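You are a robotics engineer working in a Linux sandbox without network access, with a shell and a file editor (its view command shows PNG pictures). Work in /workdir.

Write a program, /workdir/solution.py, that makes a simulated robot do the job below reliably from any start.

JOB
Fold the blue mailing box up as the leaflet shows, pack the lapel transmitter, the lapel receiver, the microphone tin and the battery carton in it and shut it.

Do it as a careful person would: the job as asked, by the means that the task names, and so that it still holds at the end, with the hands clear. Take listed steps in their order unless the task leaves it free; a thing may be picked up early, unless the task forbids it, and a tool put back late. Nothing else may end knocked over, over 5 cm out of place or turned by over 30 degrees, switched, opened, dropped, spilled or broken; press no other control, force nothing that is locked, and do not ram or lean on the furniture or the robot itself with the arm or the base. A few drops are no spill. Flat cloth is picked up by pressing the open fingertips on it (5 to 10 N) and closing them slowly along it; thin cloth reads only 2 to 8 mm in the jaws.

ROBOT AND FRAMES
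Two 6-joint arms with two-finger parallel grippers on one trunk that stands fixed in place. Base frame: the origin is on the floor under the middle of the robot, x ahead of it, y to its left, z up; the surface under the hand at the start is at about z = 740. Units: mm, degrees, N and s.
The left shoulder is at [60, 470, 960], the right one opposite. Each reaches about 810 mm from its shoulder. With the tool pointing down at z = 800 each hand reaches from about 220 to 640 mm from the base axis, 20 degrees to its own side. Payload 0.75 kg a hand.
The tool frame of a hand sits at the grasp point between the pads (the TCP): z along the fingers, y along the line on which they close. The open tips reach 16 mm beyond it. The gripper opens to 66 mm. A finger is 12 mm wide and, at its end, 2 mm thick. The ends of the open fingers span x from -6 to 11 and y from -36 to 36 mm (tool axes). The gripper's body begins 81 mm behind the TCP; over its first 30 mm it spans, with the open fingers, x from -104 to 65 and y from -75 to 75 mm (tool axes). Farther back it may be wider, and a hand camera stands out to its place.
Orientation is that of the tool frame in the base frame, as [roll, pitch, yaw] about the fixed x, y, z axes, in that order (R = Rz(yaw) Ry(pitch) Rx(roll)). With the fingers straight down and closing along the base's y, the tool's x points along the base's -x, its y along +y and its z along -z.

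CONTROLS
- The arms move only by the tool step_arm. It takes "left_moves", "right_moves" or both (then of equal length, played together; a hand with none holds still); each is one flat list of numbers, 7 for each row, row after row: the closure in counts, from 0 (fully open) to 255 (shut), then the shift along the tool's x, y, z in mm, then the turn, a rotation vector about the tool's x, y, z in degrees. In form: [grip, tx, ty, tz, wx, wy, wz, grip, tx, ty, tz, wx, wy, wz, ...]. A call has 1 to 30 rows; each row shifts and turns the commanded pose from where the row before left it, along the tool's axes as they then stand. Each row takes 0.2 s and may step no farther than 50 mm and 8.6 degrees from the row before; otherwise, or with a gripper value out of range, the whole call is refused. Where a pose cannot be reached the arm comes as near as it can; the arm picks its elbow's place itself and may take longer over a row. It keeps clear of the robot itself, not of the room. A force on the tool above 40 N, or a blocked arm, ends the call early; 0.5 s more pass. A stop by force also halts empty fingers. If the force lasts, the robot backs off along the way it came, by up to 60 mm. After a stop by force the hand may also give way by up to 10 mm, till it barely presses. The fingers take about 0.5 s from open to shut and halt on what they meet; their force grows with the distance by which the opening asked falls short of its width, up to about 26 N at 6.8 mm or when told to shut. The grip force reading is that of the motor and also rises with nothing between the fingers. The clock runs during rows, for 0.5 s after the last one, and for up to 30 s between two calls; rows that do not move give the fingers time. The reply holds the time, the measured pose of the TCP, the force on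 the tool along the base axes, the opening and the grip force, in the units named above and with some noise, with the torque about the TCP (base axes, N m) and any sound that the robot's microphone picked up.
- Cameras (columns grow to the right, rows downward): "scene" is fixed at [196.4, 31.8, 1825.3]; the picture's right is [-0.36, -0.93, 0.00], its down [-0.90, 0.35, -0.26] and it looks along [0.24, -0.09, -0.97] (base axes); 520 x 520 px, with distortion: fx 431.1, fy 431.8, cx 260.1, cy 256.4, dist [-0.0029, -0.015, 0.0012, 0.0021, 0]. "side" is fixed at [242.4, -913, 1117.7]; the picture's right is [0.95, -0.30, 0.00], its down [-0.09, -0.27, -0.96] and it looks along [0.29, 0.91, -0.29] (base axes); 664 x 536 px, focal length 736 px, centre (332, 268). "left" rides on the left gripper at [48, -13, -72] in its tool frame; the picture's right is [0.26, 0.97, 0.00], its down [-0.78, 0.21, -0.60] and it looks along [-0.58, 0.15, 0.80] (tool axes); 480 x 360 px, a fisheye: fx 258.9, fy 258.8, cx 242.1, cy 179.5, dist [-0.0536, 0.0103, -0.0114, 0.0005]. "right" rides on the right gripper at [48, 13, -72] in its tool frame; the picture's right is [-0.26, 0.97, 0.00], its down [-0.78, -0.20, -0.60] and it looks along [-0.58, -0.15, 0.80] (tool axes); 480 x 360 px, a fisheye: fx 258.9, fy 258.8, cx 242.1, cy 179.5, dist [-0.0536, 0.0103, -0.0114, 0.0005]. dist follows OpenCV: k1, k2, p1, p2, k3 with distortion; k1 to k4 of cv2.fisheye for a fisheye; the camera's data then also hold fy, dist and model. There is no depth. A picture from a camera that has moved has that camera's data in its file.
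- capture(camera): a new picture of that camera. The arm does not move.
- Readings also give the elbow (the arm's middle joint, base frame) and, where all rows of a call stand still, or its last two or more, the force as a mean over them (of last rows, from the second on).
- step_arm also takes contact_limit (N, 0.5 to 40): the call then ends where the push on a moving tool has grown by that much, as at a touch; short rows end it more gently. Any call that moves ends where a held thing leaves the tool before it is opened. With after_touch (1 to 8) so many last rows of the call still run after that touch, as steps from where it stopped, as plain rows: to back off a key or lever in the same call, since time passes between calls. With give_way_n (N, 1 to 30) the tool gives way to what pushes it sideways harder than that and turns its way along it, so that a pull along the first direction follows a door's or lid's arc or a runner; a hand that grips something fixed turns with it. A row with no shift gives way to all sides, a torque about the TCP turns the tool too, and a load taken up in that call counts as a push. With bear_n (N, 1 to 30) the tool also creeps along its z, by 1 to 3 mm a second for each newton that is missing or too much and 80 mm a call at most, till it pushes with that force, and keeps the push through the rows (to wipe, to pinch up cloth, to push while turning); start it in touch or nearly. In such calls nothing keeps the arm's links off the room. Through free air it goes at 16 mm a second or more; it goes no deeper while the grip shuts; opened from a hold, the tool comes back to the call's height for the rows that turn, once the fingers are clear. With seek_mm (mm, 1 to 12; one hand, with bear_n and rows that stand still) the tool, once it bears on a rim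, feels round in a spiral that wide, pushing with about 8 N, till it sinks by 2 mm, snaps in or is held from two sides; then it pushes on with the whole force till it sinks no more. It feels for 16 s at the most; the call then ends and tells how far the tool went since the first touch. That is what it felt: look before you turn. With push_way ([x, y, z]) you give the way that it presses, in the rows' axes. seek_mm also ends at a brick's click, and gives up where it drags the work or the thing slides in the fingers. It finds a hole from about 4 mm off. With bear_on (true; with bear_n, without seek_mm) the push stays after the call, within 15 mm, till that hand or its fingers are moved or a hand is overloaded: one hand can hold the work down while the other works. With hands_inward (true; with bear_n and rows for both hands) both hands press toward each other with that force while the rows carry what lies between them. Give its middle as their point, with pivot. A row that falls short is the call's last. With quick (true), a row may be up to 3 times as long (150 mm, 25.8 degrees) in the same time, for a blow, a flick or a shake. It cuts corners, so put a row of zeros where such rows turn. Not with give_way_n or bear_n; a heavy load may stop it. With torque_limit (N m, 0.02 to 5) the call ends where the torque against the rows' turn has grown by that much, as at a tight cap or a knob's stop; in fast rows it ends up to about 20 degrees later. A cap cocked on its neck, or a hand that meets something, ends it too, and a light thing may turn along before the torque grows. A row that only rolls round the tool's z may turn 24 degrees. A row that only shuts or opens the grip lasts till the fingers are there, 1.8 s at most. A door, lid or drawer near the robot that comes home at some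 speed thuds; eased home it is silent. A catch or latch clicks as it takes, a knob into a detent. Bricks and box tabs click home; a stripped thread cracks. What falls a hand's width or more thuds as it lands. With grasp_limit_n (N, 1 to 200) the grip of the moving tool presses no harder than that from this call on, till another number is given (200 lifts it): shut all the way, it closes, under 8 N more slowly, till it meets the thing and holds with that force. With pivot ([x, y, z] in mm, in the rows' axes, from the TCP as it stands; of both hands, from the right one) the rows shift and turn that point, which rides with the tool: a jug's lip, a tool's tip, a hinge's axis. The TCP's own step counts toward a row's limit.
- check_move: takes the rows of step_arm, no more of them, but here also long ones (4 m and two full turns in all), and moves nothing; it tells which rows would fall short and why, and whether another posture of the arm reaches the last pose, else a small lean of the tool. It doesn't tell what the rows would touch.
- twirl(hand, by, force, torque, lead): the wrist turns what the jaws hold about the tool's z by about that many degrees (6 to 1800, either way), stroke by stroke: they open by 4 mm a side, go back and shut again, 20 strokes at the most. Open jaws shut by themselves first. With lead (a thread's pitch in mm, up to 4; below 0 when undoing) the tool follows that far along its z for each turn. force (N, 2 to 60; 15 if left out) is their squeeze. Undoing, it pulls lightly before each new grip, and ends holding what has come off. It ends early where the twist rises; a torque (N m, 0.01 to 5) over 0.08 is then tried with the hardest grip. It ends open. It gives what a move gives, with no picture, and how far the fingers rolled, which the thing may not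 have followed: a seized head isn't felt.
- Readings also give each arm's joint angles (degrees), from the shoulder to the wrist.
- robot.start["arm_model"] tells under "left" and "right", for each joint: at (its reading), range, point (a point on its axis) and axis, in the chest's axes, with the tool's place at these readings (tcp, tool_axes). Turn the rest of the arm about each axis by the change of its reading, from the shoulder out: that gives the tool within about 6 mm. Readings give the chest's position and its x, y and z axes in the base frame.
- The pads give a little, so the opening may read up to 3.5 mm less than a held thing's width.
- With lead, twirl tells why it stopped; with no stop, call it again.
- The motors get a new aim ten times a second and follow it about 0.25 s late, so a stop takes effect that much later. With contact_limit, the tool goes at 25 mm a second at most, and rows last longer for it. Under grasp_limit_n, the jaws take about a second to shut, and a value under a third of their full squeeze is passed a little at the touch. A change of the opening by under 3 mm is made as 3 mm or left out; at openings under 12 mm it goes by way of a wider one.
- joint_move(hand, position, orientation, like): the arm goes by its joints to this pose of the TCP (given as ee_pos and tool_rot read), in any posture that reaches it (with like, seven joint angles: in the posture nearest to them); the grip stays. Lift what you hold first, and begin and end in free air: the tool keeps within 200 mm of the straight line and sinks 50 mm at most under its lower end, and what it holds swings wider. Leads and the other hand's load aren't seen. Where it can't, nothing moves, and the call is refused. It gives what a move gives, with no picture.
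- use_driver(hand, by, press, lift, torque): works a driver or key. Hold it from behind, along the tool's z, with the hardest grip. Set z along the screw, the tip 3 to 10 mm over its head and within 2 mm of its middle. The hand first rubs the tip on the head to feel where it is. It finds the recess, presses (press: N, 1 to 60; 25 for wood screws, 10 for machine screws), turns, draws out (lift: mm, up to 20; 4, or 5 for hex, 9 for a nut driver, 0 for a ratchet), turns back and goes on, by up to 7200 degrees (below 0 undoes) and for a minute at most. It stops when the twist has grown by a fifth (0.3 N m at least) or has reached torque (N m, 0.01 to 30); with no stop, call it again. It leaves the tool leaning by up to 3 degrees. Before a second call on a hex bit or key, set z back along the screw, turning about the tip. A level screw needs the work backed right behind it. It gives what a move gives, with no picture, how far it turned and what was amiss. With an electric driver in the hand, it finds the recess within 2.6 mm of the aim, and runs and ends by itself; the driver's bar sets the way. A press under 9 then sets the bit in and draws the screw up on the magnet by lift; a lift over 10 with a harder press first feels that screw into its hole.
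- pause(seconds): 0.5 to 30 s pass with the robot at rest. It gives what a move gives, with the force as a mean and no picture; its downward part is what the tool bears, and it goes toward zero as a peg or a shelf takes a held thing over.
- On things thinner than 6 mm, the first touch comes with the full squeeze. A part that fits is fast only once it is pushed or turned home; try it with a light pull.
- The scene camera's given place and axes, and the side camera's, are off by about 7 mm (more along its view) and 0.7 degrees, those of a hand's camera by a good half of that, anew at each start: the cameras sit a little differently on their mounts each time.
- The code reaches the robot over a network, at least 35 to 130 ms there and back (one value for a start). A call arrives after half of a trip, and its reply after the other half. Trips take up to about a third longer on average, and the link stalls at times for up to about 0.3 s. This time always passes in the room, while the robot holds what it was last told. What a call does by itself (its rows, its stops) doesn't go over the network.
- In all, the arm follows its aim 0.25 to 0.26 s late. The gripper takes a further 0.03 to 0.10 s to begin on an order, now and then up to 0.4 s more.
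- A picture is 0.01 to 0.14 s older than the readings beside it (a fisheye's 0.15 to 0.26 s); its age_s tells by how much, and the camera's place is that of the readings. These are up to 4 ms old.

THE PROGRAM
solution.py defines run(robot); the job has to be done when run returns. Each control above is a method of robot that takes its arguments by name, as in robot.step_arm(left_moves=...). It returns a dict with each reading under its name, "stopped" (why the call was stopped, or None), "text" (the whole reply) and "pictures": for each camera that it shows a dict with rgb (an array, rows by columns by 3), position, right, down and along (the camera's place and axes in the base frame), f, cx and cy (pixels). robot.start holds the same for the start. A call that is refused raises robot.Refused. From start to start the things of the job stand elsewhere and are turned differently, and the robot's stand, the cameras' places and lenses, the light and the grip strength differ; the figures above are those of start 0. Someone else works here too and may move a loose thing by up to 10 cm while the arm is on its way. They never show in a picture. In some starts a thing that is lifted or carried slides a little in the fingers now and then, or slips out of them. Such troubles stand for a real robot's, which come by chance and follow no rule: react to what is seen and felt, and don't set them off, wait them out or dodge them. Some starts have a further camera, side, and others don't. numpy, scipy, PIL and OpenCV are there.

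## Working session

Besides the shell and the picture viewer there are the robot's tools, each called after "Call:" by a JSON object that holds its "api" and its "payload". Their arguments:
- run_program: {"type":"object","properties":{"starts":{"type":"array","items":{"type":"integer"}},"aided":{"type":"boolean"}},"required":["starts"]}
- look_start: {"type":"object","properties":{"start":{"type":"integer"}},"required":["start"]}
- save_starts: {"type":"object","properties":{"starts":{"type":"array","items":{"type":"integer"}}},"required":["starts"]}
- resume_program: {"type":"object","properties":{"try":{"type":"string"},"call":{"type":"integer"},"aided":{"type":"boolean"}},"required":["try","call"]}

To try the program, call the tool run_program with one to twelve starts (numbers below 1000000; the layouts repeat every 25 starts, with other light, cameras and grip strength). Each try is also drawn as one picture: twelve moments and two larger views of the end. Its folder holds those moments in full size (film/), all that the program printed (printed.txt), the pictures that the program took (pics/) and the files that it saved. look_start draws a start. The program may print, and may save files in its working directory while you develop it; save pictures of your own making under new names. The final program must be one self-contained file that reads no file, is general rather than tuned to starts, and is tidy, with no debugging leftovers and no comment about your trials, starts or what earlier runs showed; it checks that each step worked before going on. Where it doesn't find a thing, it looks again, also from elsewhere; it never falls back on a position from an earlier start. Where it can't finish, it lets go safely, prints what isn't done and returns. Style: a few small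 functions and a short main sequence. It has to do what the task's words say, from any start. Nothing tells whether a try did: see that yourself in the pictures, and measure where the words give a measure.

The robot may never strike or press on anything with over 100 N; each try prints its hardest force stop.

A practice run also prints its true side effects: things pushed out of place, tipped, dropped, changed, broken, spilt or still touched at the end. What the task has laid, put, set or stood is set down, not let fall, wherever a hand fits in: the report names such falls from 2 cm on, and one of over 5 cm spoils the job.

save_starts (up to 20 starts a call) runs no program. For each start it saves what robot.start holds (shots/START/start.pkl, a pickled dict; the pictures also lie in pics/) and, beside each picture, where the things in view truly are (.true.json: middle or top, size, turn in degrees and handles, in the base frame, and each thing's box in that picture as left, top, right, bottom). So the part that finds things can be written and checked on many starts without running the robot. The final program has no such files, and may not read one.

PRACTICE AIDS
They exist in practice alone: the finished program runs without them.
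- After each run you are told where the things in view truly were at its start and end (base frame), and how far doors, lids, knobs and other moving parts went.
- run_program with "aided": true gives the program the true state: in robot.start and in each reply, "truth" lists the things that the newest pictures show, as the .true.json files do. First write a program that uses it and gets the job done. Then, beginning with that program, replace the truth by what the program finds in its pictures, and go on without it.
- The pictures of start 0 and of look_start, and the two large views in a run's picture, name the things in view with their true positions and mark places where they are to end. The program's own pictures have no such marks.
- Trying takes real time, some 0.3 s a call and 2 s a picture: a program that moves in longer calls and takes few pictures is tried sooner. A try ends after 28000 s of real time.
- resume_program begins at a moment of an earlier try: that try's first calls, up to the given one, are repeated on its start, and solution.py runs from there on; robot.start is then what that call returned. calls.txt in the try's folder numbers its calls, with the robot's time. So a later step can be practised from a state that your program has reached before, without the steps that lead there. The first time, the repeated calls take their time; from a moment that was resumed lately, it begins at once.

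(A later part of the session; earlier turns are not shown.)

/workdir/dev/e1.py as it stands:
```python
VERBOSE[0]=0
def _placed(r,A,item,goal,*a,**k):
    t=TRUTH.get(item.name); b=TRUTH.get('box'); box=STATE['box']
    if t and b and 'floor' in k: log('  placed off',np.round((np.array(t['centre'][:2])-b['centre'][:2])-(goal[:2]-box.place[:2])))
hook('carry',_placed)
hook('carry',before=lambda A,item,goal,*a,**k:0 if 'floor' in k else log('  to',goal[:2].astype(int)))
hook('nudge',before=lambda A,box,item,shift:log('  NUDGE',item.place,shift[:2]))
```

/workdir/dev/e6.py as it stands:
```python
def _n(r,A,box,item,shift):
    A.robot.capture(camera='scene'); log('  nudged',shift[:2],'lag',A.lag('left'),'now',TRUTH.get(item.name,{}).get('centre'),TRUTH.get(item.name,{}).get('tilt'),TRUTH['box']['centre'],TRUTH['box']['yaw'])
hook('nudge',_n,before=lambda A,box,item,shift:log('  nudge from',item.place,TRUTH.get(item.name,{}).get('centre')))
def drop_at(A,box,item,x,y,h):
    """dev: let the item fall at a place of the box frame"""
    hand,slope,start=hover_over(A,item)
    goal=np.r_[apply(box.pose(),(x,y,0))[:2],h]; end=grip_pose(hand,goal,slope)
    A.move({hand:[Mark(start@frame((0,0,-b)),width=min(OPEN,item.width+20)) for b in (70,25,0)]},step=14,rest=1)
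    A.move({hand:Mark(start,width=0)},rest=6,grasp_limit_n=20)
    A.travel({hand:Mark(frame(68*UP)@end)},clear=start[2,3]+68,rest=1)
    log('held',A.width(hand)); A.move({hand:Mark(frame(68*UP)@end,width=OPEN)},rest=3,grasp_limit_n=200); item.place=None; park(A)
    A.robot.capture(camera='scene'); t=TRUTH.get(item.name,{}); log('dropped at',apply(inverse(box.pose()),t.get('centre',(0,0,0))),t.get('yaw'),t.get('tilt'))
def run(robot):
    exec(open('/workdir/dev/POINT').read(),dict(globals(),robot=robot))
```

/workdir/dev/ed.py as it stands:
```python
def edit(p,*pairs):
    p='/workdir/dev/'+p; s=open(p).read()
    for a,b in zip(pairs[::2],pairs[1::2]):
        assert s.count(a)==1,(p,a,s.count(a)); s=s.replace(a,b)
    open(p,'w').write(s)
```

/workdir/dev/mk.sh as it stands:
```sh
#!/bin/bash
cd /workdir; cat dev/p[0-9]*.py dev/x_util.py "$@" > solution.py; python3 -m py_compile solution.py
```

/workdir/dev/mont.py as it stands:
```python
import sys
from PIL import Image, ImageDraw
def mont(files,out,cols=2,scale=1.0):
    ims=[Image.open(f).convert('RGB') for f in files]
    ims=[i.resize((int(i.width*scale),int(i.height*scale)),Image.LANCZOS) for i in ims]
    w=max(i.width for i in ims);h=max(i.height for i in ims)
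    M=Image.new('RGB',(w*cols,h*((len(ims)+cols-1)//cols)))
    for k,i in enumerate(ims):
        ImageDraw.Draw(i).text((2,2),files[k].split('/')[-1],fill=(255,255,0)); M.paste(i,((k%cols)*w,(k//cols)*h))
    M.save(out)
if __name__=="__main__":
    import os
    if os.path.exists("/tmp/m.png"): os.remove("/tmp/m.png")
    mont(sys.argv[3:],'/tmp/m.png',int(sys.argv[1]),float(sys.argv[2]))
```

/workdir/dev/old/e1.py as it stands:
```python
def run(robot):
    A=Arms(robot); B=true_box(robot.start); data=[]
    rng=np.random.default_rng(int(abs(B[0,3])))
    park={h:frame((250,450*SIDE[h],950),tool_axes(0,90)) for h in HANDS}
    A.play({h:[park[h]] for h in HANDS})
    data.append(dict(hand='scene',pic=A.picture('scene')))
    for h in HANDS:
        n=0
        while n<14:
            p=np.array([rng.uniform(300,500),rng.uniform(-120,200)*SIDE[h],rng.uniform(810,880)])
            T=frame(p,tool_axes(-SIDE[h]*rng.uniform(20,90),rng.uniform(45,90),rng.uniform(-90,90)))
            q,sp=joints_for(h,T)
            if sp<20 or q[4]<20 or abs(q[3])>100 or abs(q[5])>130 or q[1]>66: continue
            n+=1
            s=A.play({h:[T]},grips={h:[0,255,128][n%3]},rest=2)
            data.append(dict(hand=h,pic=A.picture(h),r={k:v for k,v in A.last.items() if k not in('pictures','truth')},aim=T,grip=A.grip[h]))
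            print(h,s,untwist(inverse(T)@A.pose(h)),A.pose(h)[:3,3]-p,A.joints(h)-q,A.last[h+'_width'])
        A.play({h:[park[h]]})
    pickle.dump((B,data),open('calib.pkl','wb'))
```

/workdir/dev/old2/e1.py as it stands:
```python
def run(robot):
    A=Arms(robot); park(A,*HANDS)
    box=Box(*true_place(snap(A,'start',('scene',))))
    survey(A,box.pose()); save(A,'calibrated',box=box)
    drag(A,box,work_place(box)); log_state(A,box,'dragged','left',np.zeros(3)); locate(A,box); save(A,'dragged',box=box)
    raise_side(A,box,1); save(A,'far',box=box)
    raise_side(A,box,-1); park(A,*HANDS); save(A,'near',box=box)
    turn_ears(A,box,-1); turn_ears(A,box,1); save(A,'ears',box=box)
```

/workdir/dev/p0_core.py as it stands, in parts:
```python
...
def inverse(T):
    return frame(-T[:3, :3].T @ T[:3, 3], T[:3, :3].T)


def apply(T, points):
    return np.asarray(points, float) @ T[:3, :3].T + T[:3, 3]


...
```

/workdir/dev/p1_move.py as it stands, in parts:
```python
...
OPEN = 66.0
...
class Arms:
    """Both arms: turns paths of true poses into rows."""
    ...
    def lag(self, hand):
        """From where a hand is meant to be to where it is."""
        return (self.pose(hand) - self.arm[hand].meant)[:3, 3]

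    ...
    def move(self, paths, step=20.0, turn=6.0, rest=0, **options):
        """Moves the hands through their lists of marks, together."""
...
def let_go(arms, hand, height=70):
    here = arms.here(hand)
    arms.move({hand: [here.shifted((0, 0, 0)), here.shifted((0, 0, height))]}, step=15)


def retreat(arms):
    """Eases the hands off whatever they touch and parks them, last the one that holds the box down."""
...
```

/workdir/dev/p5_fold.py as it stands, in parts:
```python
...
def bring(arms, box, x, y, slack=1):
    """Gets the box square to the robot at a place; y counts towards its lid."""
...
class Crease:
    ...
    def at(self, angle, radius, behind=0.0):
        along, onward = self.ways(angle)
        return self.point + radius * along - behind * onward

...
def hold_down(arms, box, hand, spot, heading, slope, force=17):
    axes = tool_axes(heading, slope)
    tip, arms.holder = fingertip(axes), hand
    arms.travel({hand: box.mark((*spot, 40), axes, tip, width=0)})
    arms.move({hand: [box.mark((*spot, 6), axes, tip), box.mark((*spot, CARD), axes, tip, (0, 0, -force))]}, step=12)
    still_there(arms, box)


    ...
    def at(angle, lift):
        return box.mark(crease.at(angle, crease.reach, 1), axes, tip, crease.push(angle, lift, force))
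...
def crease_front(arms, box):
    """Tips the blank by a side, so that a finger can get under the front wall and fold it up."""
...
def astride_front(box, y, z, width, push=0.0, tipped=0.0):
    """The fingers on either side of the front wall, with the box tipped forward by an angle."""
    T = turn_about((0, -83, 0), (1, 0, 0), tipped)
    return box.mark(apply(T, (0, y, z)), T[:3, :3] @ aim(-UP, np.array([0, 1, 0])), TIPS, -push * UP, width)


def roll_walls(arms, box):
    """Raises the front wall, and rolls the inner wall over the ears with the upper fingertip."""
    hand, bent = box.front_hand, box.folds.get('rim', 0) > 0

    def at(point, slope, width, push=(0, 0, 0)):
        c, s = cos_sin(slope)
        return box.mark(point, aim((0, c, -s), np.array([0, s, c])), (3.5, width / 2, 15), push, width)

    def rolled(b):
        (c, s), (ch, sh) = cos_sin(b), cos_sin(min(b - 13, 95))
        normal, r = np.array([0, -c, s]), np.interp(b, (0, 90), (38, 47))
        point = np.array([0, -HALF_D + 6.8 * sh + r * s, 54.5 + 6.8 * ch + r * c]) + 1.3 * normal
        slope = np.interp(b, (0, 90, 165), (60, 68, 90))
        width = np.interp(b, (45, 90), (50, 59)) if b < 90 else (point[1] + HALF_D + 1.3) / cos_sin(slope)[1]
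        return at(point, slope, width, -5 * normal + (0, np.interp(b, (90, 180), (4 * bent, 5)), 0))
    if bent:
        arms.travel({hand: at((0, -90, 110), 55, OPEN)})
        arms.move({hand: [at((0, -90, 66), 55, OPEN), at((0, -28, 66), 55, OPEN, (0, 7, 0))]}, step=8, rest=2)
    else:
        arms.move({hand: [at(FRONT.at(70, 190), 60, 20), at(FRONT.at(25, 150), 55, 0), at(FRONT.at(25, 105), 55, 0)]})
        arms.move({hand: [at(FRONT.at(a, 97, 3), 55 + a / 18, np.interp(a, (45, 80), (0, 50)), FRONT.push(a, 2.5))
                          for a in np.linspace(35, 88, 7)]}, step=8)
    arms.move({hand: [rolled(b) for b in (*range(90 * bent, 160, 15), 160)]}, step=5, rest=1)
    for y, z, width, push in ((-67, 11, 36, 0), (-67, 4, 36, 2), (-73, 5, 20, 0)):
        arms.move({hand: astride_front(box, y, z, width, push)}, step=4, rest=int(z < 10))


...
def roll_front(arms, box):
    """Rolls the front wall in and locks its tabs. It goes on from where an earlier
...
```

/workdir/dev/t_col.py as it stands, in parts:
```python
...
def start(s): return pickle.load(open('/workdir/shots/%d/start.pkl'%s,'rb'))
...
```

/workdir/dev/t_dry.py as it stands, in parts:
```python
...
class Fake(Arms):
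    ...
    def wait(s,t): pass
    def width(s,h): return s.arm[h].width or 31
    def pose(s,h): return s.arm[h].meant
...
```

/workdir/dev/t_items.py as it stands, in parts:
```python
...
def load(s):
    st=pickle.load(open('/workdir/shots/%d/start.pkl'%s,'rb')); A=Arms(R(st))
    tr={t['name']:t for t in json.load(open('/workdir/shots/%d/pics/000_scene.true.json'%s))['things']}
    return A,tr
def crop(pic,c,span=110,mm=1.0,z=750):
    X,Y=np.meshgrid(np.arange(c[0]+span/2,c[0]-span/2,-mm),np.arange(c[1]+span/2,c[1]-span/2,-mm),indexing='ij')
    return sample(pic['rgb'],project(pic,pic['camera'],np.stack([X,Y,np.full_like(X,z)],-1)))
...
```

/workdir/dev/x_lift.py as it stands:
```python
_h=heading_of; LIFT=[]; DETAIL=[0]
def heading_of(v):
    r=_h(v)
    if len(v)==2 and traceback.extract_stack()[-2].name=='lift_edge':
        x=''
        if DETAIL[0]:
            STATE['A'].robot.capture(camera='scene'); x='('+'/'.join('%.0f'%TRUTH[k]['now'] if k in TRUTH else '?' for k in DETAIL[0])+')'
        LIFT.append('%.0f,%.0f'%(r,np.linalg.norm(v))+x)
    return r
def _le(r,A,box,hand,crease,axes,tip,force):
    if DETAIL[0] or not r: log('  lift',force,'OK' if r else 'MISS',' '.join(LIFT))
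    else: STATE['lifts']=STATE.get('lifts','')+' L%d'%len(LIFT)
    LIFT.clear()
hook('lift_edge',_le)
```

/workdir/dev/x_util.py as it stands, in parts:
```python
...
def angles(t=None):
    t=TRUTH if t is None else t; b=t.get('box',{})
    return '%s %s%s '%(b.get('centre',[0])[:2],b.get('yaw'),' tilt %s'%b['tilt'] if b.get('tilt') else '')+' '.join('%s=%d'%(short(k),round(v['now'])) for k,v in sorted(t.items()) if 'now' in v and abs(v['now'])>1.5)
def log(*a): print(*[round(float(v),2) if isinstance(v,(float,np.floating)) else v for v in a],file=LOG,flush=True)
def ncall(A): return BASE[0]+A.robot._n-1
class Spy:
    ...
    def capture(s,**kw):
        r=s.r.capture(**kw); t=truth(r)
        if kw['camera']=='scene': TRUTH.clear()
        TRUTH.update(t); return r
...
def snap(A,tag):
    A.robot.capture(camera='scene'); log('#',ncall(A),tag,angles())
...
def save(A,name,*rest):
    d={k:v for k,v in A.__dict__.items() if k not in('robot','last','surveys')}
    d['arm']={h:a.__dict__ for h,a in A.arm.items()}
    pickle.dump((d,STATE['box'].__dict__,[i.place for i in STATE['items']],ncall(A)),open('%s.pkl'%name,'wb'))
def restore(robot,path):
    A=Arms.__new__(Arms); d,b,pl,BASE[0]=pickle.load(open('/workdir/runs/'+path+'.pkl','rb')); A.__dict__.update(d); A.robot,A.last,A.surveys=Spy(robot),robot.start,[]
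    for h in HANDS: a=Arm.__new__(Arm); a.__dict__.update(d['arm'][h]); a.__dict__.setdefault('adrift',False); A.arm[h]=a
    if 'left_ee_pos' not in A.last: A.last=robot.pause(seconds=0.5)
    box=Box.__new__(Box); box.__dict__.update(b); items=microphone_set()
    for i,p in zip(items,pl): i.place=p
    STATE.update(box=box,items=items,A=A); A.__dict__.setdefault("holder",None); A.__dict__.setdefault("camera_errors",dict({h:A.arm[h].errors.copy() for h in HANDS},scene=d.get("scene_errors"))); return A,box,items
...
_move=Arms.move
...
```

```bash
cd /workdir; cat runs/126_start157/log.txt; cp dev/final_v1.py solution.py; grep -n -i "half\|bent" dev/NOTES* 2>/dev/null | head; ls dev | head -80; ls runs | awk -F_ '{print $1}' | sort -n | uniq | tail -30 | tr '\n' ' '
```

```text
[404.0, -12.0] 2.0 Fw=90 inw=90 LBear=90 LFear=90 wtop=89
[404.0, -12.0] 2.0 Bw=88 LBear=90 Lwing=88 Lside=90 lid=94 RBear=90 RFear=90 Rwing=88 Rside=90 wtop=89
[404.0, -12.0] 2.0 Bw=88 inw=90 LBear=90 Lwing=88 Lside=90 lid=94 flap=86 RBear=90 RFear=90 Rwing=88 Rside=90 wtop=89
[404.0, -12.0] 2.0 Bw=88 Fw=90 inw=90 LBear=90 LFear=90 Lwing=88 Lside=90 lid=94 flap=86 RBear=90 RFear=90 Rwing=88 Rside=90 wtop=89
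[404.0, -12.0] 2.0 Bw=88 Fw=90 inw=90 LBear=90 LFear=90 Lwing=88 Lside=90 lid=94 flap=86 RBear=90 RFear=90 Rwing=88 Rside=90 wtop=89
POINT
WHICH
base0.py
c1.py
cam0.py
e1.py
e2.py
e3.py
e4.py
e5.py
e6.py
e7.py
ed.py
ends.py
final_v1.py
fl.py
last.sh
lg.sh
lg2.sh
lg3.sh
mk.sh
mont.py
old
old2
old3
old4
old5
old6
old7
p0_core.py
p1_move.py
p2_see.py
p3_calib.py
p4_items.py
p5_fold.py
p6_shut.py
p7_main.py
pries.py
t_ba.py
t_ba2.py
t_cal2.py
t_calib.py
t_check.py
t_col.py
t_crop.py
t_dry.py
t_items.py
t_lay.py
t_outline.py
t_see.py
t_show.py
t_show2.py
t_sysid.py
t_sysid2.py
t_tint.py
t_top.py
x_ear.py
x_lift.py
x_pry.py
x_roll.py
x_tab.py
x_util.py
096 097 098 099 100 101 102 103 105 106 107 108 109 110 111 112 113 114 115 116 117 118 119 120 121 122 123 124 125 126 
```

```bash
cd /workdir; grep "> .*roll_front" runs/123_start146/log.txt runs/123_start143/log.txt runs/118_start136/log.txt
cat > dev/POINT <<'EOF'
P=json.load(open('/workdir/dev/WHICH'))
A,box,items=restore(robot,P)
hand, holder = box.front_hand, box.lid_hand
bring(A, box, 410, -80); crease_front(A, box); hold_down(A, box, holder, (0, 45), -75, 52); roll_walls(A, box)
snap(A,'rolled'); retreat(A); A.robot.capture(camera='side') if 'side' in robot.start.get('pictures',{}) else 0; snap(A,'sprung'); 
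A.wait(1); save(A,'half'); log('saved',ncall(A))
EOF
n=$(grep "> .*roll_front" runs/123_start146/log.txt | cut -d' ' -f2); echo "\"123_start146/c$n\"" > dev/WHICH; dev/mk.sh dev/x_lift.py dev/e1.py dev/e6.py; for s in 146 143 147 150; do python3 -c "
import pickle,glob,sys
print($s, glob.glob('runs/123_start$s/pics/000_side.png'))"; done
```

```text
runs/123_start146/log.txt:> 265 roll_front
runs/123_start143/log.txt:> 279 roll_front
runs/118_start136/log.txt:> 273 roll_front
146 ['runs/123_start146/pics/000_side.png']
143 ['runs/123_start143/pics/000_side.png']
147 ['runs/123_start147/pics/000_side.png']
150 ['runs/123_start150/pics/000_side.png']
```

Call:
{"api": "resume_program", "payload": {"try": "123_start146", "call": 265, "aided": true}}

```text
start 146: the program ran to its end; ended at 649 s after 35 calls; force stops 0; side effects: none; picture: runs/127_start146/film.png
truly, at the start (base frame, mm): blue mailing box middle [417.0, -70.0, 741.0], turned -10.0 degrees; lapel transmitter middle [544.0, -464.0, 750.0], turned -22.0 degrees; blue mailing box inside top [417.0, -69.0, 743.0], turned -10.0 degrees; lapel receiver middle [383.0, -479.0, 750.0], turned -144.0 degrees; microphone tin middle [646.0, 277.0, 749.0], turned -32.0 degrees; battery carton middle [352.0, 304.0, 748.0], turned 107.0 degrees; blue mailing box inner wall middle [387.0, -235.0, 741.0], turned to -0.0 degrees (shut 90.0, open 0.0); blue mailing box wall top middle [392.0, -206.0, 741.0], turned to -0.0 degrees (shut 90.0, open 0.0); blue mailing box front wall middle [397.0, -177.0, 741.0], turned to -0.0 degrees (shut 90.0, open 0.0); blue mailing box right front ear middle [523.0, -199.0, 741.0], turned to -0.0 degrees (shut 90.0, open 0.0); blue mailing box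 left front ear middle [271.0, -153.0, 741.0], turned to -0.0 degrees (shut 90.0, open 0.0); blue mailing box left back ear middle [310.0, 58.0, 741.0], turned to 0.0 degrees (shut 90.0, open 0.0); blue mailing box right side middle [543.0, -93.0, 741.0], turned to 0.0 degrees (shut 90.0, open 0.0); blue mailing box left side middle [291.0, -48.0, 741.0], turned to 0.0 degrees (shut 90.0, open 0.0); blue mailing box left lid wing middle [339.0, 162.0, 741.0], turned to 0.0 degrees (shut 90.0, open 0.0); blue mailing box back wall middle [436.0, 36.0, 741.0], turned to -0.0 degrees (shut 90.0, open 0.0)
truly, at the end (base frame, mm): blue mailing box middle [413.0, -79.0, 741.0], turned -1.0 degrees; lapel transmitter middle [544.0, -464.0, 750.0], turned -22.0 degrees; blue mailing box inside top [414.0, -77.0, 743.0], turned -1.0 degrees; lapel receiver middle [383.0, -479.0, 750.0], turned -144.0 degrees; microphone tin middle [448.0, 440.0, 749.0], turned 26.0 degrees; battery carton middle [369.0, 470.0, 748.0], turned 130.0 degrees; blue mailing box wall top middle [411.0, -193.0, 786.0], turned to 54.4 degrees (shut 90.0, open 0.0); blue mailing box lid flap middle [420.0, 231.0, 742.0], turned to 0.3 degrees (shut 90.0, open 0.0); blue mailing box inner wall middle [411.0, -172.0, 805.0], turned to 36.1 degrees (shut 90.0, open 0.0); blue mailing box left front ear middle [340.0, -157.0, 768.0], turned to 87.3 degrees (shut 90.0, open 0.0); blue mailing box front wall middle [411.0, -177.0, 762.0], turned to 50.6 degrees (shut 90.0, open 0.0); blue mailing box left lid wing middle [301.0, 138.0, 742.0], turned to 0.3 degrees (shut 90.0, open 0.0); blue mailing box right front ear middle [484.0, -160.0, 768.0], turned to 87.3 degrees (shut 90.0, open 0.0); blue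 mailing box lid middle [418.0, 132.0, 742.0], turned to -0.4 degrees (shut 90.0, open 0.0); blue mailing box left side middle [312.0, -77.0, 768.0], turned to 90.0 degrees (shut 90.0, open 0.0)
truly, parts that move: blue mailing box inner wall turns from 90 (shut) to 0 (open) degrees: -0 at the start, -0 to 75 on the way, 36.1 at the end; blue mailing box wall top turns from 90 (shut) to 0 (open) degrees: -0 at the start, -0 to 97.6 on the way, 54.4 at the end; blue mailing box front wall turns from 90 (shut) to 0 (open) degrees: -0 at the start, -0 to 90.4 on the way, 50.6 at the end; blue mailing box right front ear turns from 90 (shut) to 0 (open) degrees: -0 at the start, -68.1 to 149.5 on the way, 87.3 at the end; blue mailing box left front ear turns from 90 (shut) to 0 (open) degrees: -0 at the start, -55 to 150.2 on the way, 87.3 at the end; blue mailing box left back ear turns from 90 (shut) to 0 (open) degrees: 0 at the start, -55 to 154.6 on the way, 88 at the end; blue mailing box right side turns from 90 (shut) to 0 (open) degrees: 0 at the start, 0 to 158.9 on the way, 90.1 at the end; blue mailing box left side turns from 90 (shut) to 0 (open) degrees: 0 at the start, 0 to 153.9 on the way, 90 at the end
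```

```bash
cd /workdir; cat runs/127_start146/log.txt; ls runs/127_start146/pics | tail; tail -2 runs/127_start146/calls.txt; python3 dev/mont.py 2 1 $(ls runs/127_start146/pics/*side.png | tail -1) $(ls runs/127_start146/pics/*scene.png | tail -1)
```

```text
# 292 rolled [415.0, -77.0] 0.0 Fw=89 inw=75 LBear=88 LFear=90 Lside=90 RBear=84 RFear=90 Rside=90 wtop=88
# 299 sprung [413.0, -79.0] -1.0 Fw=51 inw=36 LFear=87 Lside=90 RFear=87 wtop=54
saved 300
317_scene.json
317_scene.png
319_scene.json
319_scene.png
329_scene.json
329_scene.png
336_scene.json
336_scene.png
343_scene.json
343_scene.png
299 647.0 s capture
300 648.7 s pausels: cannot access 'runs/127_start146/pics/*side.png': No such file or directory
```

View /tmp/m.png

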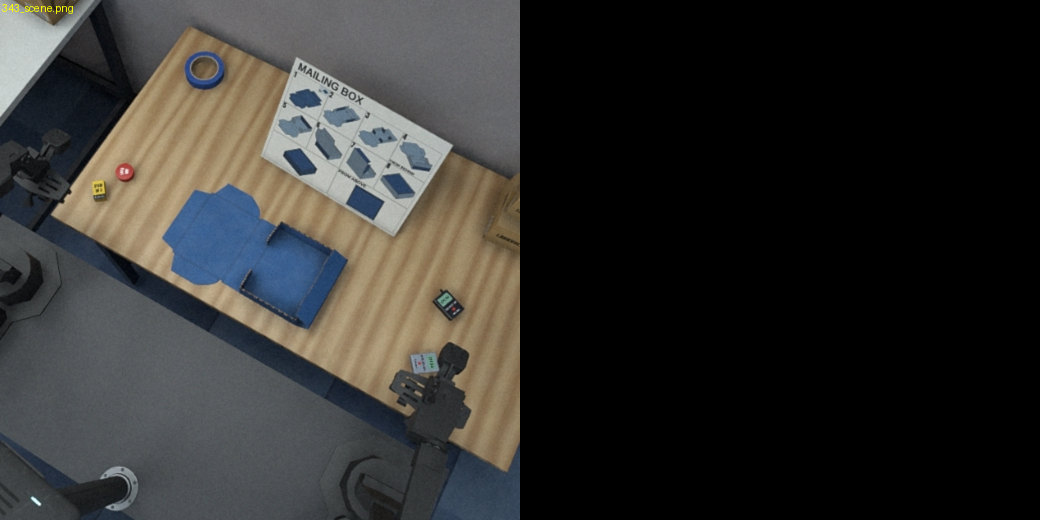

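```bash
cd /workdir; cat > dev/POINT <<'EOF'
P=json.load(open('/workdir/dev/WHICH'))
A,box,items=restore(robot,P)
def m(s,paths,*a,**k):
    _move(s,paths,*a,**k); fn=traceback.extract_stack()[-2].name
    if fn in('roll_walls',):
        s.robot.capture(camera='scene'); s.robot.capture(camera='side'); B=inverse(box.pose()); h=box.front_hand
        log(ncall(s),fn,angles(),'tip',apply(B,apply(s.pose(h),(3.5,box.mirror*s.width(h)/2,15))).round(),'lag',(B[:3,:3]@s.lag(h)).round(),s.width(h))
Arms.move=m
VERBOSE[0]=2
try: roll_front(A,box); log('OK',angles())
except Trouble as e: log('TROUBLE',e,angles()); retreat(A); snap(A,'after')
EOF
echo '"127_start146/half"' > dev/WHICH; dev/mk.sh dev/x_lift.py dev/e1.py dev/e6.py
```

```text
(no output)
```

Call:
{"api": "resume_program", "payload": {"try": "127_start146", "call": 300, "aided": true}}

```text
start 146: the program ran to its end; ended at 710 s after 42 calls; force stops 1, the hardest at 40 N; side effects: none; picture: runs/128_start146/film.png
truly, at the start (base frame, mm): blue mailing box middle [417.0, -70.0, 741.0], turned -10.0 degrees; lapel transmitter middle [544.0, -464.0, 750.0], turned -22.0 degrees; blue mailing box inside top [417.0, -69.0, 743.0], turned -10.0 degrees; lapel receiver middle [383.0, -479.0, 750.0], turned -144.0 degrees; microphone tin middle [646.0, 277.0, 749.0], turned -32.0 degrees; battery carton middle [352.0, 304.0, 748.0], turned 107.0 degrees; blue mailing box inner wall middle [387.0, -235.0, 741.0], turned to -0.0 degrees (shut 90.0, open 0.0); blue mailing box wall top middle [392.0, -206.0, 741.0], turned to -0.0 degrees (shut 90.0, open 0.0); blue mailing box front wall middle [397.0, -177.0, 741.0], turned to -0.0 degrees (shut 90.0, open 0.0); blue mailing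 box right front ear middle [523.0, -199.0, 741.0], turned to -0.0 degrees (shut 90.0, open 0.0); blue mailing box left front ear middle [271.0, -153.0, 741.0], turned to -0.0 degrees (shut 90.0, open 0.0); blue mailing box left back ear middle [310.0, 58.0, 741.0], turned to 0.0 degrees (shut 90.0, open 0.0); blue mailing box right side middle [543.0, -93.0, 741.0], turned to 0.0 degrees (shut 90.0, open 0.0); blue mailing box left side middle [291.0, -48.0, 741.0], turned to 0.0 degrees (shut 90.0, open 0.0); blue mailing box left lid wing middle [339.0, 162.0, 741.0], turned to 0.0 degrees (shut 90.0, open 0.0); blue mailing box back wall middle [436.0, 36.0, 741.0], turned to -0.0 degrees (shut 90.0, open 0.0)
truly, at the end (base frame, mm): blue mailing box middle [412.0, -81.0, 741.0], turned -1.0 degrees; lapel transmitter middle [544.0, -464.0, 750.0], turned -22.0 degrees; blue mailing box inside top [412.0, -79.0, 743.0], turned -1.0 degrees; lapel receiver middle [383.0, -479.0, 750.0], turned -144.0 degrees; microphone tin middle [448.0, 440.0, 749.0], turned 26.0 degrees; battery carton middle [369.0, 470.0, 748.0], turned 130.0 degrees; blue mailing box lid flap middle [416.0, 229.0, 742.0], turned to 0.3 degrees (shut 90.0, open 0.0); blue mailing box wall top middle [411.0, -160.0, 794.0], turned to 91.3 degrees (shut 90.0, open 0.0); blue mailing box front wall middle [411.0, -163.0, 768.0], turned to 89.5 degrees (shut 90.0, open 0.0); blue mailing box left lid wing middle [297.0, 135.0, 742.0], turned to 0.3 degrees (shut 90.0, open 0.0); blue mailing box right front ear middle [483.0, -160.0, 768.0], turned to 89.6 degrees (shut 90.0, open 0.0); blue mailing box lid middle [415.0, 130.0, 742.0], turned to -0.2 degrees (shut 90.0, open 0.0); blue mailing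 box left side middle [310.0, -80.0, 768.0], turned to 89.4 degrees (shut 90.0, open 0.0)
truly, parts that move: blue mailing box inner wall turns from 90 (shut) to 0 (open) degrees: -0 at the start, -0 to 110.6 on the way, 87.9 at the end; blue mailing box wall top turns from 90 (shut) to 0 (open) degrees: -0 at the start, -0 to 97.6 on the way, 91.3 at the end; blue mailing box front wall turns from 90 (shut) to 0 (open) degrees: -0 at the start, -0 to 90.5 on the way, 89.5 at the end; blue mailing box right front ear turns from 90 (shut) to 0 (open) degrees: -0 at the start, -0 to 90.4 on the way, 89.6 at the end; blue mailing box left front ear turns from 90 (shut) to 0 (open) degrees: -0 at the start, -0 to 90.4 on the way, 89.6 at the end; blue mailing box left back ear turns from 90 (shut) to 0 (open) degrees: 0 at the start, 0 to 88.4 on the way, 88.2 at the end; blue mailing box right side turns from 90 (shut) to 0 (open) degrees: 0 at the start, 0 to 90.1 on the way, 89.9 at the end; blue mailing box left side turns from 90 (shut) to 0 (open) degrees: 0 at the start, 0 to 91.3 on the way, 89.4 at the end
```

```bash
cd /workdir; cat runs/128_start146/log.txt | cut -c1-220; ls runs/128_start146/pics | grep side.png | tr '\n' ' '
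```

```text
  fit scene [412.8 -79.3  -0.9] err [-0.2 -0.3  0.1] side+=91 side-=89 front=48 rim=39 inner=54 | [413.0, -79.0] -1.0 Fw=51 inw=36 LFear=87 Lside=90 RFear=87 wtop=54
  fit scene [412.8 -79.3  -0.9] err [-0.2 -0.3  0.2] side+=91 side-=89 front=48 rim=39 inner=54 | [413.0, -79.0] -1.0 Fw=51 inw=36 LFear=87 Lside=90 RFear=87 wtop=54
  fit scene [412.8 -79.6  -0.9] err [-1.2 -0.6  0.2] side+=91 side-=79 front=49 rim=39 inner=54 | [414.0, -79.0] -1.0 Fw=50 inw=36 LBear=88 LFear=87 Lside=90 RBear=84 RFear=87 Rside=90 wtop=54
309 roll_walls [414.0, -79.0] -1.0 Fw=90 inw=36 LBear=88 LFear=90 Lside=90 RBear=84 RFear=90 Rside=90 wtop=54 tip [ -2. -29.  69.] lag [-2. -1.  3.] 66.0
312 roll_walls [414.0, -79.0] -1.0 Fw=89 inw=64 LBear=88 LFear=90 Lside=90 RBear=84 RFear=90 Rside=90 wtop=96 tip [  0. -58.  12.] lag [ 0. -0.  2.] 24.4
315 roll_walls [414.0, -79.0] -1.0 Fw=88 inw=58 LBear=88 LFear=90 Lside=90 RBear=84 RFear=90 Rside=90 wtop=91 tip [ -1. -48.  13.] lag [-1.  1.  2.] 36.6
318 roll_walls [414.0, -79.0] -1.0 Fw=88 inw=59 LBear=88 LFear=90 Lside=90 RBear=84 RFear=90 Rside=90 wtop=90 tip [ -2. -47.   4.] lag [-2.  2. -0.] 36.6
321 roll_walls [414.0, -79.0] -1.0 Fw=89 inw=81 LBear=88 LFear=90 Lside=90 RBear=84 RFear=90 Rside=90 wtop=84 tip [ -2. -61.   3.] lag [-2.  1. -2.] 21.9
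!! call 324 {'stopped in row 1 (left hand)': 'the force on the tool passed its limit at 40 N (the readings are from after  stopped in row 1 (left hand): the force on the tool passed its limit at 40 N (th
!! call 330 {'heard': 'click, click'} None
  fit scene [411.6 -83.3  -0.3] err [-0.4 -2.3  0.5] side+=92 side-=86 front=87 rim=95 inner=92 | [412.0, -81.0] -1.0 Fw=90 inw=88 LFear=90 Lside=89 RFear=90 wtop=91
OK [412.0, -81.0] -1.0 Fw=90 inw=88 LFear=90 Lside=89 RFear=90 wtop=91
357_side.png 360_side.png 363_side.png 366_side.png 369_side.png 
```

```bash
cd /workdir; cat > dev/POINT <<'EOF'
P=json.load(open('/workdir/dev/WHICH'))
A,box,items=restore(robot,P)
hand, holder = box.front_hand, box.lid_hand
bring(A, box, 410, -80); crease_front(A, box); hold_down(A, box, holder, (0, 45), -75, 52); roll_walls(A, box)
for width in (14,11):
    A.move({hand: astride_front(box, -77, 5, width, 0)}, step=4, rest=2); snap(A,'pinch')
    A.move({hand: astride_front(box, -77, 5, A.width(hand)+4, 0)}, step=4, rest=1)
A.move({hand: astride_front(box, -77, 6, 30, 0)}, step=4, rest=1); let_go(A,hand,80)
retreat(A); A.robot.capture(camera='side'); snap(A,'sprung'); 
A.wait(1); save(A,'half'); log('saved',ncall(A),A.clicks)
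EOF
echo '"123_start146/c265"' > dev/WHICH; dev/mk.sh dev/x_lift.py dev/e1.py dev/e6.py
```

```text
(no output)
```

Call:
{"api": "resume_program", "payload": {"try": "123_start146", "call": 265, "aided": true}}

```text
start 146: the program ran to its end; ended at 656 s after 43 calls; force stops 0; side effects: none; picture: runs/129_start146/film.png
truly, at the start (base frame, mm): blue mailing box middle [417.0, -70.0, 741.0], turned -10.0 degrees; lapel transmitter middle [544.0, -464.0, 750.0], turned -22.0 degrees; blue mailing box inside top [417.0, -69.0, 743.0], turned -10.0 degrees; lapel receiver middle [383.0, -479.0, 750.0], turned -144.0 degrees; microphone tin middle [646.0, 277.0, 749.0], turned -32.0 degrees; battery carton middle [352.0, 304.0, 748.0], turned 107.0 degrees; blue mailing box inner wall middle [387.0, -235.0, 741.0], turned to -0.0 degrees (shut 90.0, open 0.0); blue mailing box wall top middle [392.0, -206.0, 741.0], turned to -0.0 degrees (shut 90.0, open 0.0); blue mailing box front wall middle [397.0, -177.0, 741.0], turned to -0.0 degrees (shut 90.0, open 0.0); blue mailing box right front ear middle [523.0, -199.0, 741.0], turned to -0.0 degrees (shut 90.0, open 0.0); blue mailing box left front ear middle [271.0, -153.0, 741.0], turned to -0.0 degrees (shut 90.0, open 0.0); blue mailing box left back ear middle [310.0, 58.0, 741.0], turned to 0.0 degrees (shut 90.0, open 0.0); blue mailing box right side middle [543.0, -93.0, 741.0], turned to 0.0 degrees (shut 90.0, open 0.0); blue mailing box left side middle [291.0, -48.0, 741.0], turned to 0.0 degrees (shut 90.0, open 0.0); blue mailing box left lid wing middle [339.0, 162.0, 741.0], turned to 0.0 degrees (shut 90.0, open 0.0); blue mailing box back wall middle [436.0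, 36.0, 741.0], turned to -0.0 degrees (shut 90.0, open 0.0)
truly, at the end (base frame, mm): blue mailing box middle [415.0, -77.0, 741.0], turned -1.0 degrees; lapel transmitter middle [544.0, -464.0, 750.0], turned -22.0 degrees; blue mailing box inside top [415.0, -76.0, 743.0], turned -1.0 degrees; lapel receiver middle [383.0, -479.0, 750.0], turned -144.0 degrees; microphone tin middle [448.0, 440.0, 749.0], turned 26.0 degrees; battery carton middle [369.0, 470.0, 748.0], turned 130.0 degrees; blue mailing box lid flap middle [418.0, 232.0, 742.0], turned to 0.3 degrees (shut 90.0, open 0.0); blue mailing box wall top middle [414.0, -156.0, 796.0], turned to 69.9 degrees (shut 90.0, open 0.0); blue mailing box left lid wing middle [300.0, 139.0, 742.0], turned to 0.3 degrees (shut 90.0, open 0.0); blue mailing box front wall middle [414.0, -159.0, 768.0], turned to 89.6 degrees (shut 90.0, open 0.0); blue mailing box inner wall middle [414.0, -151.0, 771.0], turned to 106.3 degrees (shut 90.0, open 0.0); blue mailing box lid middle [417.0, 134.0, 742.0], turned to -0.3 degrees (shut 90.0, open 0.0); blue mailing box right front ear middle [486.0, -157.0, 768.0], turned to 89.6 degrees (shut 90.0, open 0.0); blue mailing box left side middle [313.0, -76.0, 768.0], turned to 90.0 degrees (shut 90.0, open 0.0)
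truly, parts that move: blue mailing box inner wall turns from 90 (shut) to 0 (open) degrees: -0 at the start, -0 to 106.7 on the way, 106.3 at the end; blue mailing box wall top turns from 90 (shut) to 0 (open) degrees: -0 at the start, -0 to 97.7 on the way, 69.9 at the end; blue mailing box front wall turns from 90 (shut) to 0 (open) degrees: -0 at the start, -0 to 90.4 on the way, 89.6 at the end; blue mailing box right front ear turns from 90 (shut) to 0 (open) degrees: -0 at the start, -0 to 89.9 on the way, 89.6 at the end; blue mailing box left front ear turns from 90 (shut) to 0 (open) degrees: -0 at the start, -0 to 89.9 on the way, 89.6 at the end; blue mailing box left back ear turns from 90 (shut) to 0 (open) degrees: 0 at the start, 0 to 88 on the way, 88 at the end; blue mailing box right side turns from 90 (shut) to 0 (open) degrees: 0 at the start, 0 to 90.1 on the way, 90.1 at the end; blue mailing box left side turns from 90 (shut) to 0 (open) degrees: 0 at the start, 0 to 91.3 on the way, 90 at the end
```

```bash
cd /workdir; cat runs/129_start146/log.txt | cut -c1-220; ls runs/129_start146/pics | grep side.png | tr '\n' ' '
```

```text
# 293 pinch [415.0, -76.0] -1.0 Fw=89 inw=101 LBear=88 LFear=90 Lside=90 RBear=84 RFear=90 Rside=90 wtop=72
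# 296 pinch [414.0, -77.0] -1.0 Fw=90 inw=106 LBear=88 LFear=90 Lside=90 RBear=84 RFear=90 Rside=90 wtop=70
# 307 sprung [415.0, -77.0] -1.0 Fw=90 inw=106 LFear=90 Lside=90 RFear=90 wtop=70
saved 308 0
351_side.png 
```

```bash
cd /workdir; cat > dev/POINT <<'EOF'
P=json.load(open('/workdir/dev/WHICH'))
A,box,items=restore(robot,P)
hand, holder = box.front_hand, box.lid_hand
bring(A, box, 410, -80); crease_front(A, box); hold_down(A, box, holder, (0, 45), -75, 52); roll_walls(A, box)
for width in (14,):
    A.move({hand: astride_front(box, -77, 5, width, 0)}, step=4, rest=2); snap(A,'pinch')
retreat(A); A.robot.capture(camera='side'); snap(A,'sprung'); 
A.wait(1); save(A,'half'); log('saved',ncall(A),A.clicks)
def m(s,paths,*a,**k):
    _move(s,paths,*a,**k); fn=traceback.extract_stack()[-2].name
    if fn in('roll_walls',):
        s.robot.capture(camera='scene'); s.robot.capture(camera='side'); B=inverse(box.pose()); h=box.front_hand
        log(ncall(s),fn,angles(),'tip',apply(B,apply(s.pose(h),(3.5,box.mirror*s.width(h)/2,15))).round(),'lag',(B[:3,:3]@s.lag(h)).round(),s.width(h))
Arms.move=m
VERBOSE[0]=2
try: roll_front(A,box); log('OK',angles())
except Trouble as e: log('TROUBLE',e,angles()); retreat(A); snap(A,'after')
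EOF
dev/mk.sh dev/x_lift.py dev/e1.py dev/e6.py
```

```text
(no output)
```

Call:
{"api": "resume_program", "payload": {"try": "123_start146", "call": 265, "aided": true}}

```text
start 146: the program ran to its end; ended at 743 s after 97 calls; force stops 0; side effects: none; picture: runs/130_start146/film.png
truly, at the start (base frame, mm): blue mailing box middle [417.0, -70.0, 741.0], turned -10.0 degrees; lapel transmitter middle [544.0, -464.0, 750.0], turned -22.0 degrees; blue mailing box inside top [417.0, -69.0, 743.0], turned -10.0 degrees; lapel receiver middle [383.0, -479.0, 750.0], turned -144.0 degrees; microphone tin middle [646.0, 277.0, 749.0], turned -32.0 degrees; battery carton middle [352.0, 304.0, 748.0], turned 107.0 degrees; blue mailing box inner wall middle [387.0, -235.0, 741.0], turned to -0.0 degrees (shut 90.0, open 0.0); blue mailing box wall top middle [392.0, -206.0, 741.0], turned to -0.0 degrees (shut 90.0, open 0.0); blue mailing box front wall middle [397.0, -177.0, 741.0], turned to -0.0 degrees (shut 90.0, open 0.0); blue mailing box right front ear middle [523.0, -199.0, 741.0], turned to -0.0 degrees (shut 90.0, open 0.0); blue mailing box left front ear middle [271.0, -153.0, 741.0], turned to -0.0 degrees (shut 90.0, open 0.0); blue mailing box left back ear middle [310.0, 58.0, 741.0], turned to 0.0 degrees (shut 90.0, open 0.0); blue mailing box right side middle [543.0, -93.0, 741.0], turned to 0.0 degrees (shut 90.0, open 0.0); blue mailing box left side middle [291.0, -48.0, 741.0], turned to 0.0 degrees (shut 90.0, open 0.0); blue mailing box left lid wing middle [339.0, 162.0, 741.0], turned to 0.0 degrees (shut 90.0, open 0.0); blue mailing box back wall middle [436.0, 36.0, 741.0], turned to -0.0 degrees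 (shut 90.0, open 0.0)
truly, at the end (base frame, mm): blue mailing box middle [409.0, -79.0, 741.0], turned -25.0 degrees; lapel transmitter middle [544.0, -464.0, 750.0], turned -22.0 degrees; blue mailing box inside top [410.0, -77.0, 743.0], turned -25.0 degrees; lapel receiver middle [383.0, -479.0, 750.0], turned -144.0 degrees; microphone tin middle [448.0, 440.0, 749.0], turned 26.0 degrees; battery carton middle [369.0, 470.0, 748.0], turned 130.0 degrees; blue mailing box wall top middle [358.0, -190.0, 780.0], turned to 29.6 degrees (shut 90.0, open 0.0); blue mailing box inner wall middle [366.0, -173.0, 801.0], turned to 66.9 degrees (shut 90.0, open 0.0); blue mailing box front wall middle [367.0, -171.0, 759.0], turned to 42.0 degrees (shut 90.0, open 0.0); blue mailing box left lid wing middle [392.0, 165.0, 750.0], turned to 0.3 degrees (shut 90.0, open 0.0); blue mailing box right front ear middle [441.0, -181.0, 768.0], turned to 87.5 degrees (shut 90.0, open 0.0); blue mailing box left front ear middle [310.0, -121.0, 768.0], turned to 87.1 degrees (shut 90.0, open 0.0); blue mailing box lid flap middle [538.0, 202.0, 756.0], turned to 0.3 degrees (shut 90.0, open 0.0)
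truly, parts that move: blue mailing box inner wall turns from 90 (shut) to 0 (open) degrees: -0 at the start, -0 to 117.7 on the way, 66.9 at the end; blue mailing box wall top turns from 90 (shut) to 0 (open) degrees: -0 at the start, -0 to 97.6 on the way, 29.6 at the end; blue mailing box front wall turns from 90 (shut) to 0 (open) degrees: -0 at the start, -0 to 90.5 on the way, 42 at the end; blue mailing box right front ear turns from 90 (shut) to 0 (open) degrees: -0 at the start, -0 to 90.2 on the way, 87.5 at the end; blue mailing box left front ear turns from 90 (shut) to 0 (open) degrees: -0 at the start, -0 to 90.3 on the way, 87.1 at the end; blue mailing box left back ear turns from 90 (shut) to 0 (open) degrees: 0 at the start, 0 to 88 on the way, 74 at the end; blue mailing box right side turns from 90 (shut) to 0 (open) degrees: 0 at the start, 0 to 91 on the way, 90.9 at the end; blue mailing box left side turns from 90 (shut) to 0 (open) degrees: 0 at the start, 0 to 91.3 on the way, 90.5 at the end
```

```bash
cd /workdir; cat runs/130_start146/log.txt | cut -c1-220; ls runs/130_start146/pics | grep side.png | tr '\n' ' '
```

```text
!! call 288 {'stopped in row 30 (right hand)': 'the held thing left the tool; the commanded pose is now the measured one'} stopped in row 30 (right hand): the held thing left the tool; the commanded pose
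# 294 pinch [415.0, -77.0] -1.0 Fw=89 inw=100 LBear=88 LFear=90 Lside=90 RBear=84 RFear=90 Rside=90 wtop=73
# 302 sprung [416.0, -78.0] -1.0 Fw=51 inw=55 LFear=87 Lside=90 RFear=87 wtop=55
saved 303 0
  fit scene [415.1 -78.6  -0.3] err [-0.9 -0.6  0.5] side+=91 side-=90 front=48 rim=41 inner=62 | [416.0, -78.0] -1.0 Fw=51 inw=55 LFear=87 Lside=90 RFear=87 wtop=55
  fit scene [415.1 -78.7  -0.3] err [-0.9 -0.7  0.5] side+=91 side-=90 front=48 rim=41 inner=62 | [416.0, -78.0] -1.0 Fw=51 inw=55 LFear=87 Lside=90 RFear=87 wtop=55
  fit scene [415.  -78.8  -0.3] err [-1.  -0.8  0.4] side+=91 side-=90 front=48 rim=41 inner=61 | [416.0, -78.0] -1.0 Fw=51 inw=55 LBear=88 LFear=87 Lside=90 RBear=84 RFear=87 Rside=90 wtop=55
312 roll_walls [416.0, -78.0] -1.0 Fw=90 inw=55 LBear=88 LFear=90 Lside=90 RBear=84 RFear=90 Rside=90 wtop=55 tip [ -1. -28.  69.] lag [-1. -0.  3.] 66.0
315 roll_walls [416.0, -78.0] -1.0 Fw=82 inw=117 LBear=88 LFear=89 Lside=90 RBear=84 RFear=89 Rside=90 wtop=11 tip [ -0. -44.  19.] lag [-0.  5.  9.] 40.7
318 roll_walls [416.0, -78.0] -1.0 Fw=83 inw=115 LBear=88 LFear=89 Lside=90 RBear=84 RFear=89 Rside=90 wtop=14 tip [ -0. -45.  18.] lag [-0.  2.  7.] 40.7
321 roll_walls [416.0, -78.0] -1.0 Fw=87 inw=110 LBear=88 LFear=90 Lside=90 RBear=84 RFear=90 Rside=90 wtop=37 tip [ -0. -48.   5.] lag [-0.  1.  2.] 35.9
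324 roll_walls [415.0, -80.0] -1.0 Fw=87 inw=116 LBear=88 LFear=90 Lside=90 RBear=84 RFear=90 Rside=90 wtop=30 tip [ -3. -52.   2.] lag [-3.  5. -3.] 31.7
  fit scene [411.4 -74.8 -24.6] err [2.4 4.2 0.3] side+=94 side-=88 front=74 rim=90 inner=90 | [409.0, -79.0] -25.0 Fw=42 inw=67 LFear=87 RFear=88 wtop=30
  covered front 0.84
TROUBLE the front has not stayed folded [409.0, -79.0] -25.0 Fw=42 inw=67 LFear=87 RFear=88 wtop=30
# 362 after [409.0, -79.0] -25.0 Fw=42 inw=67 LFear=87 RFear=88 wtop=30
346_side.png 357_side.png 360_side.png 363_side.png 366_side.png 369_side.png 
```

```bash
cd /workdir; python3 - <<'EOF'
from PIL import Image, ImageDraw
import json,numpy as np
fs=['runs/130_start146/pics/%d_side.png'%k for k in (346,357,360,366)]
M=Image.new('RGB',(1200,900))
for i,f in enumerate(fs):
    j=json.load(open(f[:-4]+'.json')); p=np.array([415,-150,790])-j['position']; c=np.array([p@np.array(j[k]) for k in('right','down','along')])
    u,v=j['cx']+j['f']*c[0]/c[2],j['cy']+j['f']*c[1]/c[2]
    t=Image.open(f).convert('RGB').crop((int(u-160),int(v-120),int(u+160),int(v+120))).resize((600,450),Image.LANCZOS); M.paste(t,(600*(i%2),450*(i//2)))
M.save('/tmp/m.png')
EOF
```

```text
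(no output)
```

View /tmp/m.png

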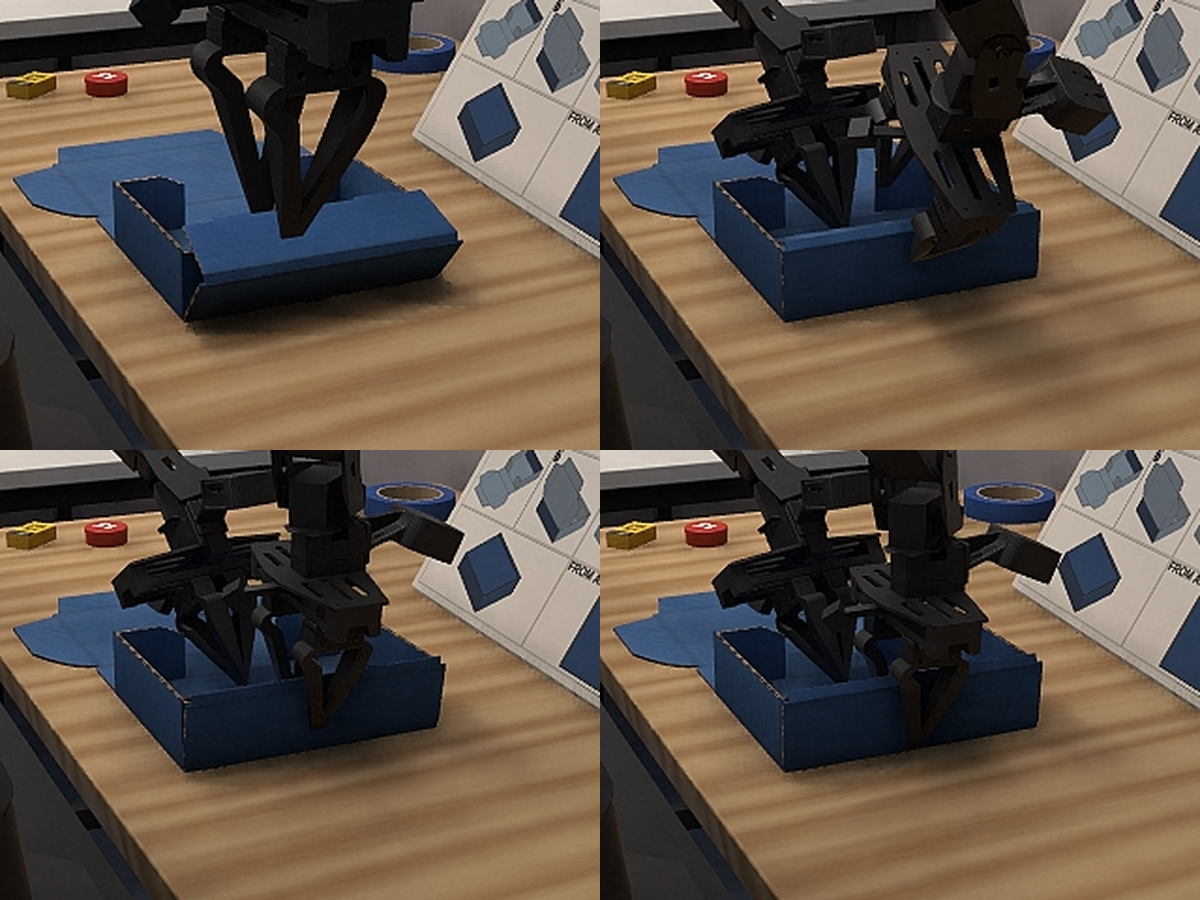

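```bash
cd /workdir; mkdir -p dev/old8; cp dev/p[0-9]*.py dev/old8/; python3 - <<'EOF'
import sys; sys.path.insert(0,'/workdir/dev')
from ed import edit
edit('p5_fold.py',
"np.interp(b, (0, 90), (38, 47))\n","np.interp(b, (90, 160), (34, 47)) if bent else np.interp(b, (0, 90), (38, 47))\n",
"at((0, -28, 66), 55, OPEN, (0, 7, 0))","at((0, -41, 66), 55, 50, (0, 7, 0))")
EOF
cat > dev/POINT <<'EOF'
P=json.load(open('/workdir/dev/WHICH'))
A,box,items=restore(robot,P)
def m(s,paths,*a,**k):
    _move(s,paths,*a,**k); fn=traceback.extract_stack()[-2].name
    if fn in('roll_walls',):
        s.robot.capture(camera='scene'); B=inverse(box.pose()); h=box.front_hand
        log(ncall(s),fn,angles(),'tip',apply(B,apply(s.pose(h),(3.5,box.mirror*s.width(h)/2,15))).round(),'lag',(B[:3,:3]@s.lag(h)).round(),s.width(h))
Arms.move=m
try: roll_front(A,box); log('OK',angles())
except Trouble as e: log('TROUBLE',e,angles()); retreat(A); snap(A,'after')
EOF
echo '"130_start146/half"' > dev/WHICH; dev/mk.sh dev/x_lift.py dev/e1.py dev/e6.py
```

```text
(no output)
```

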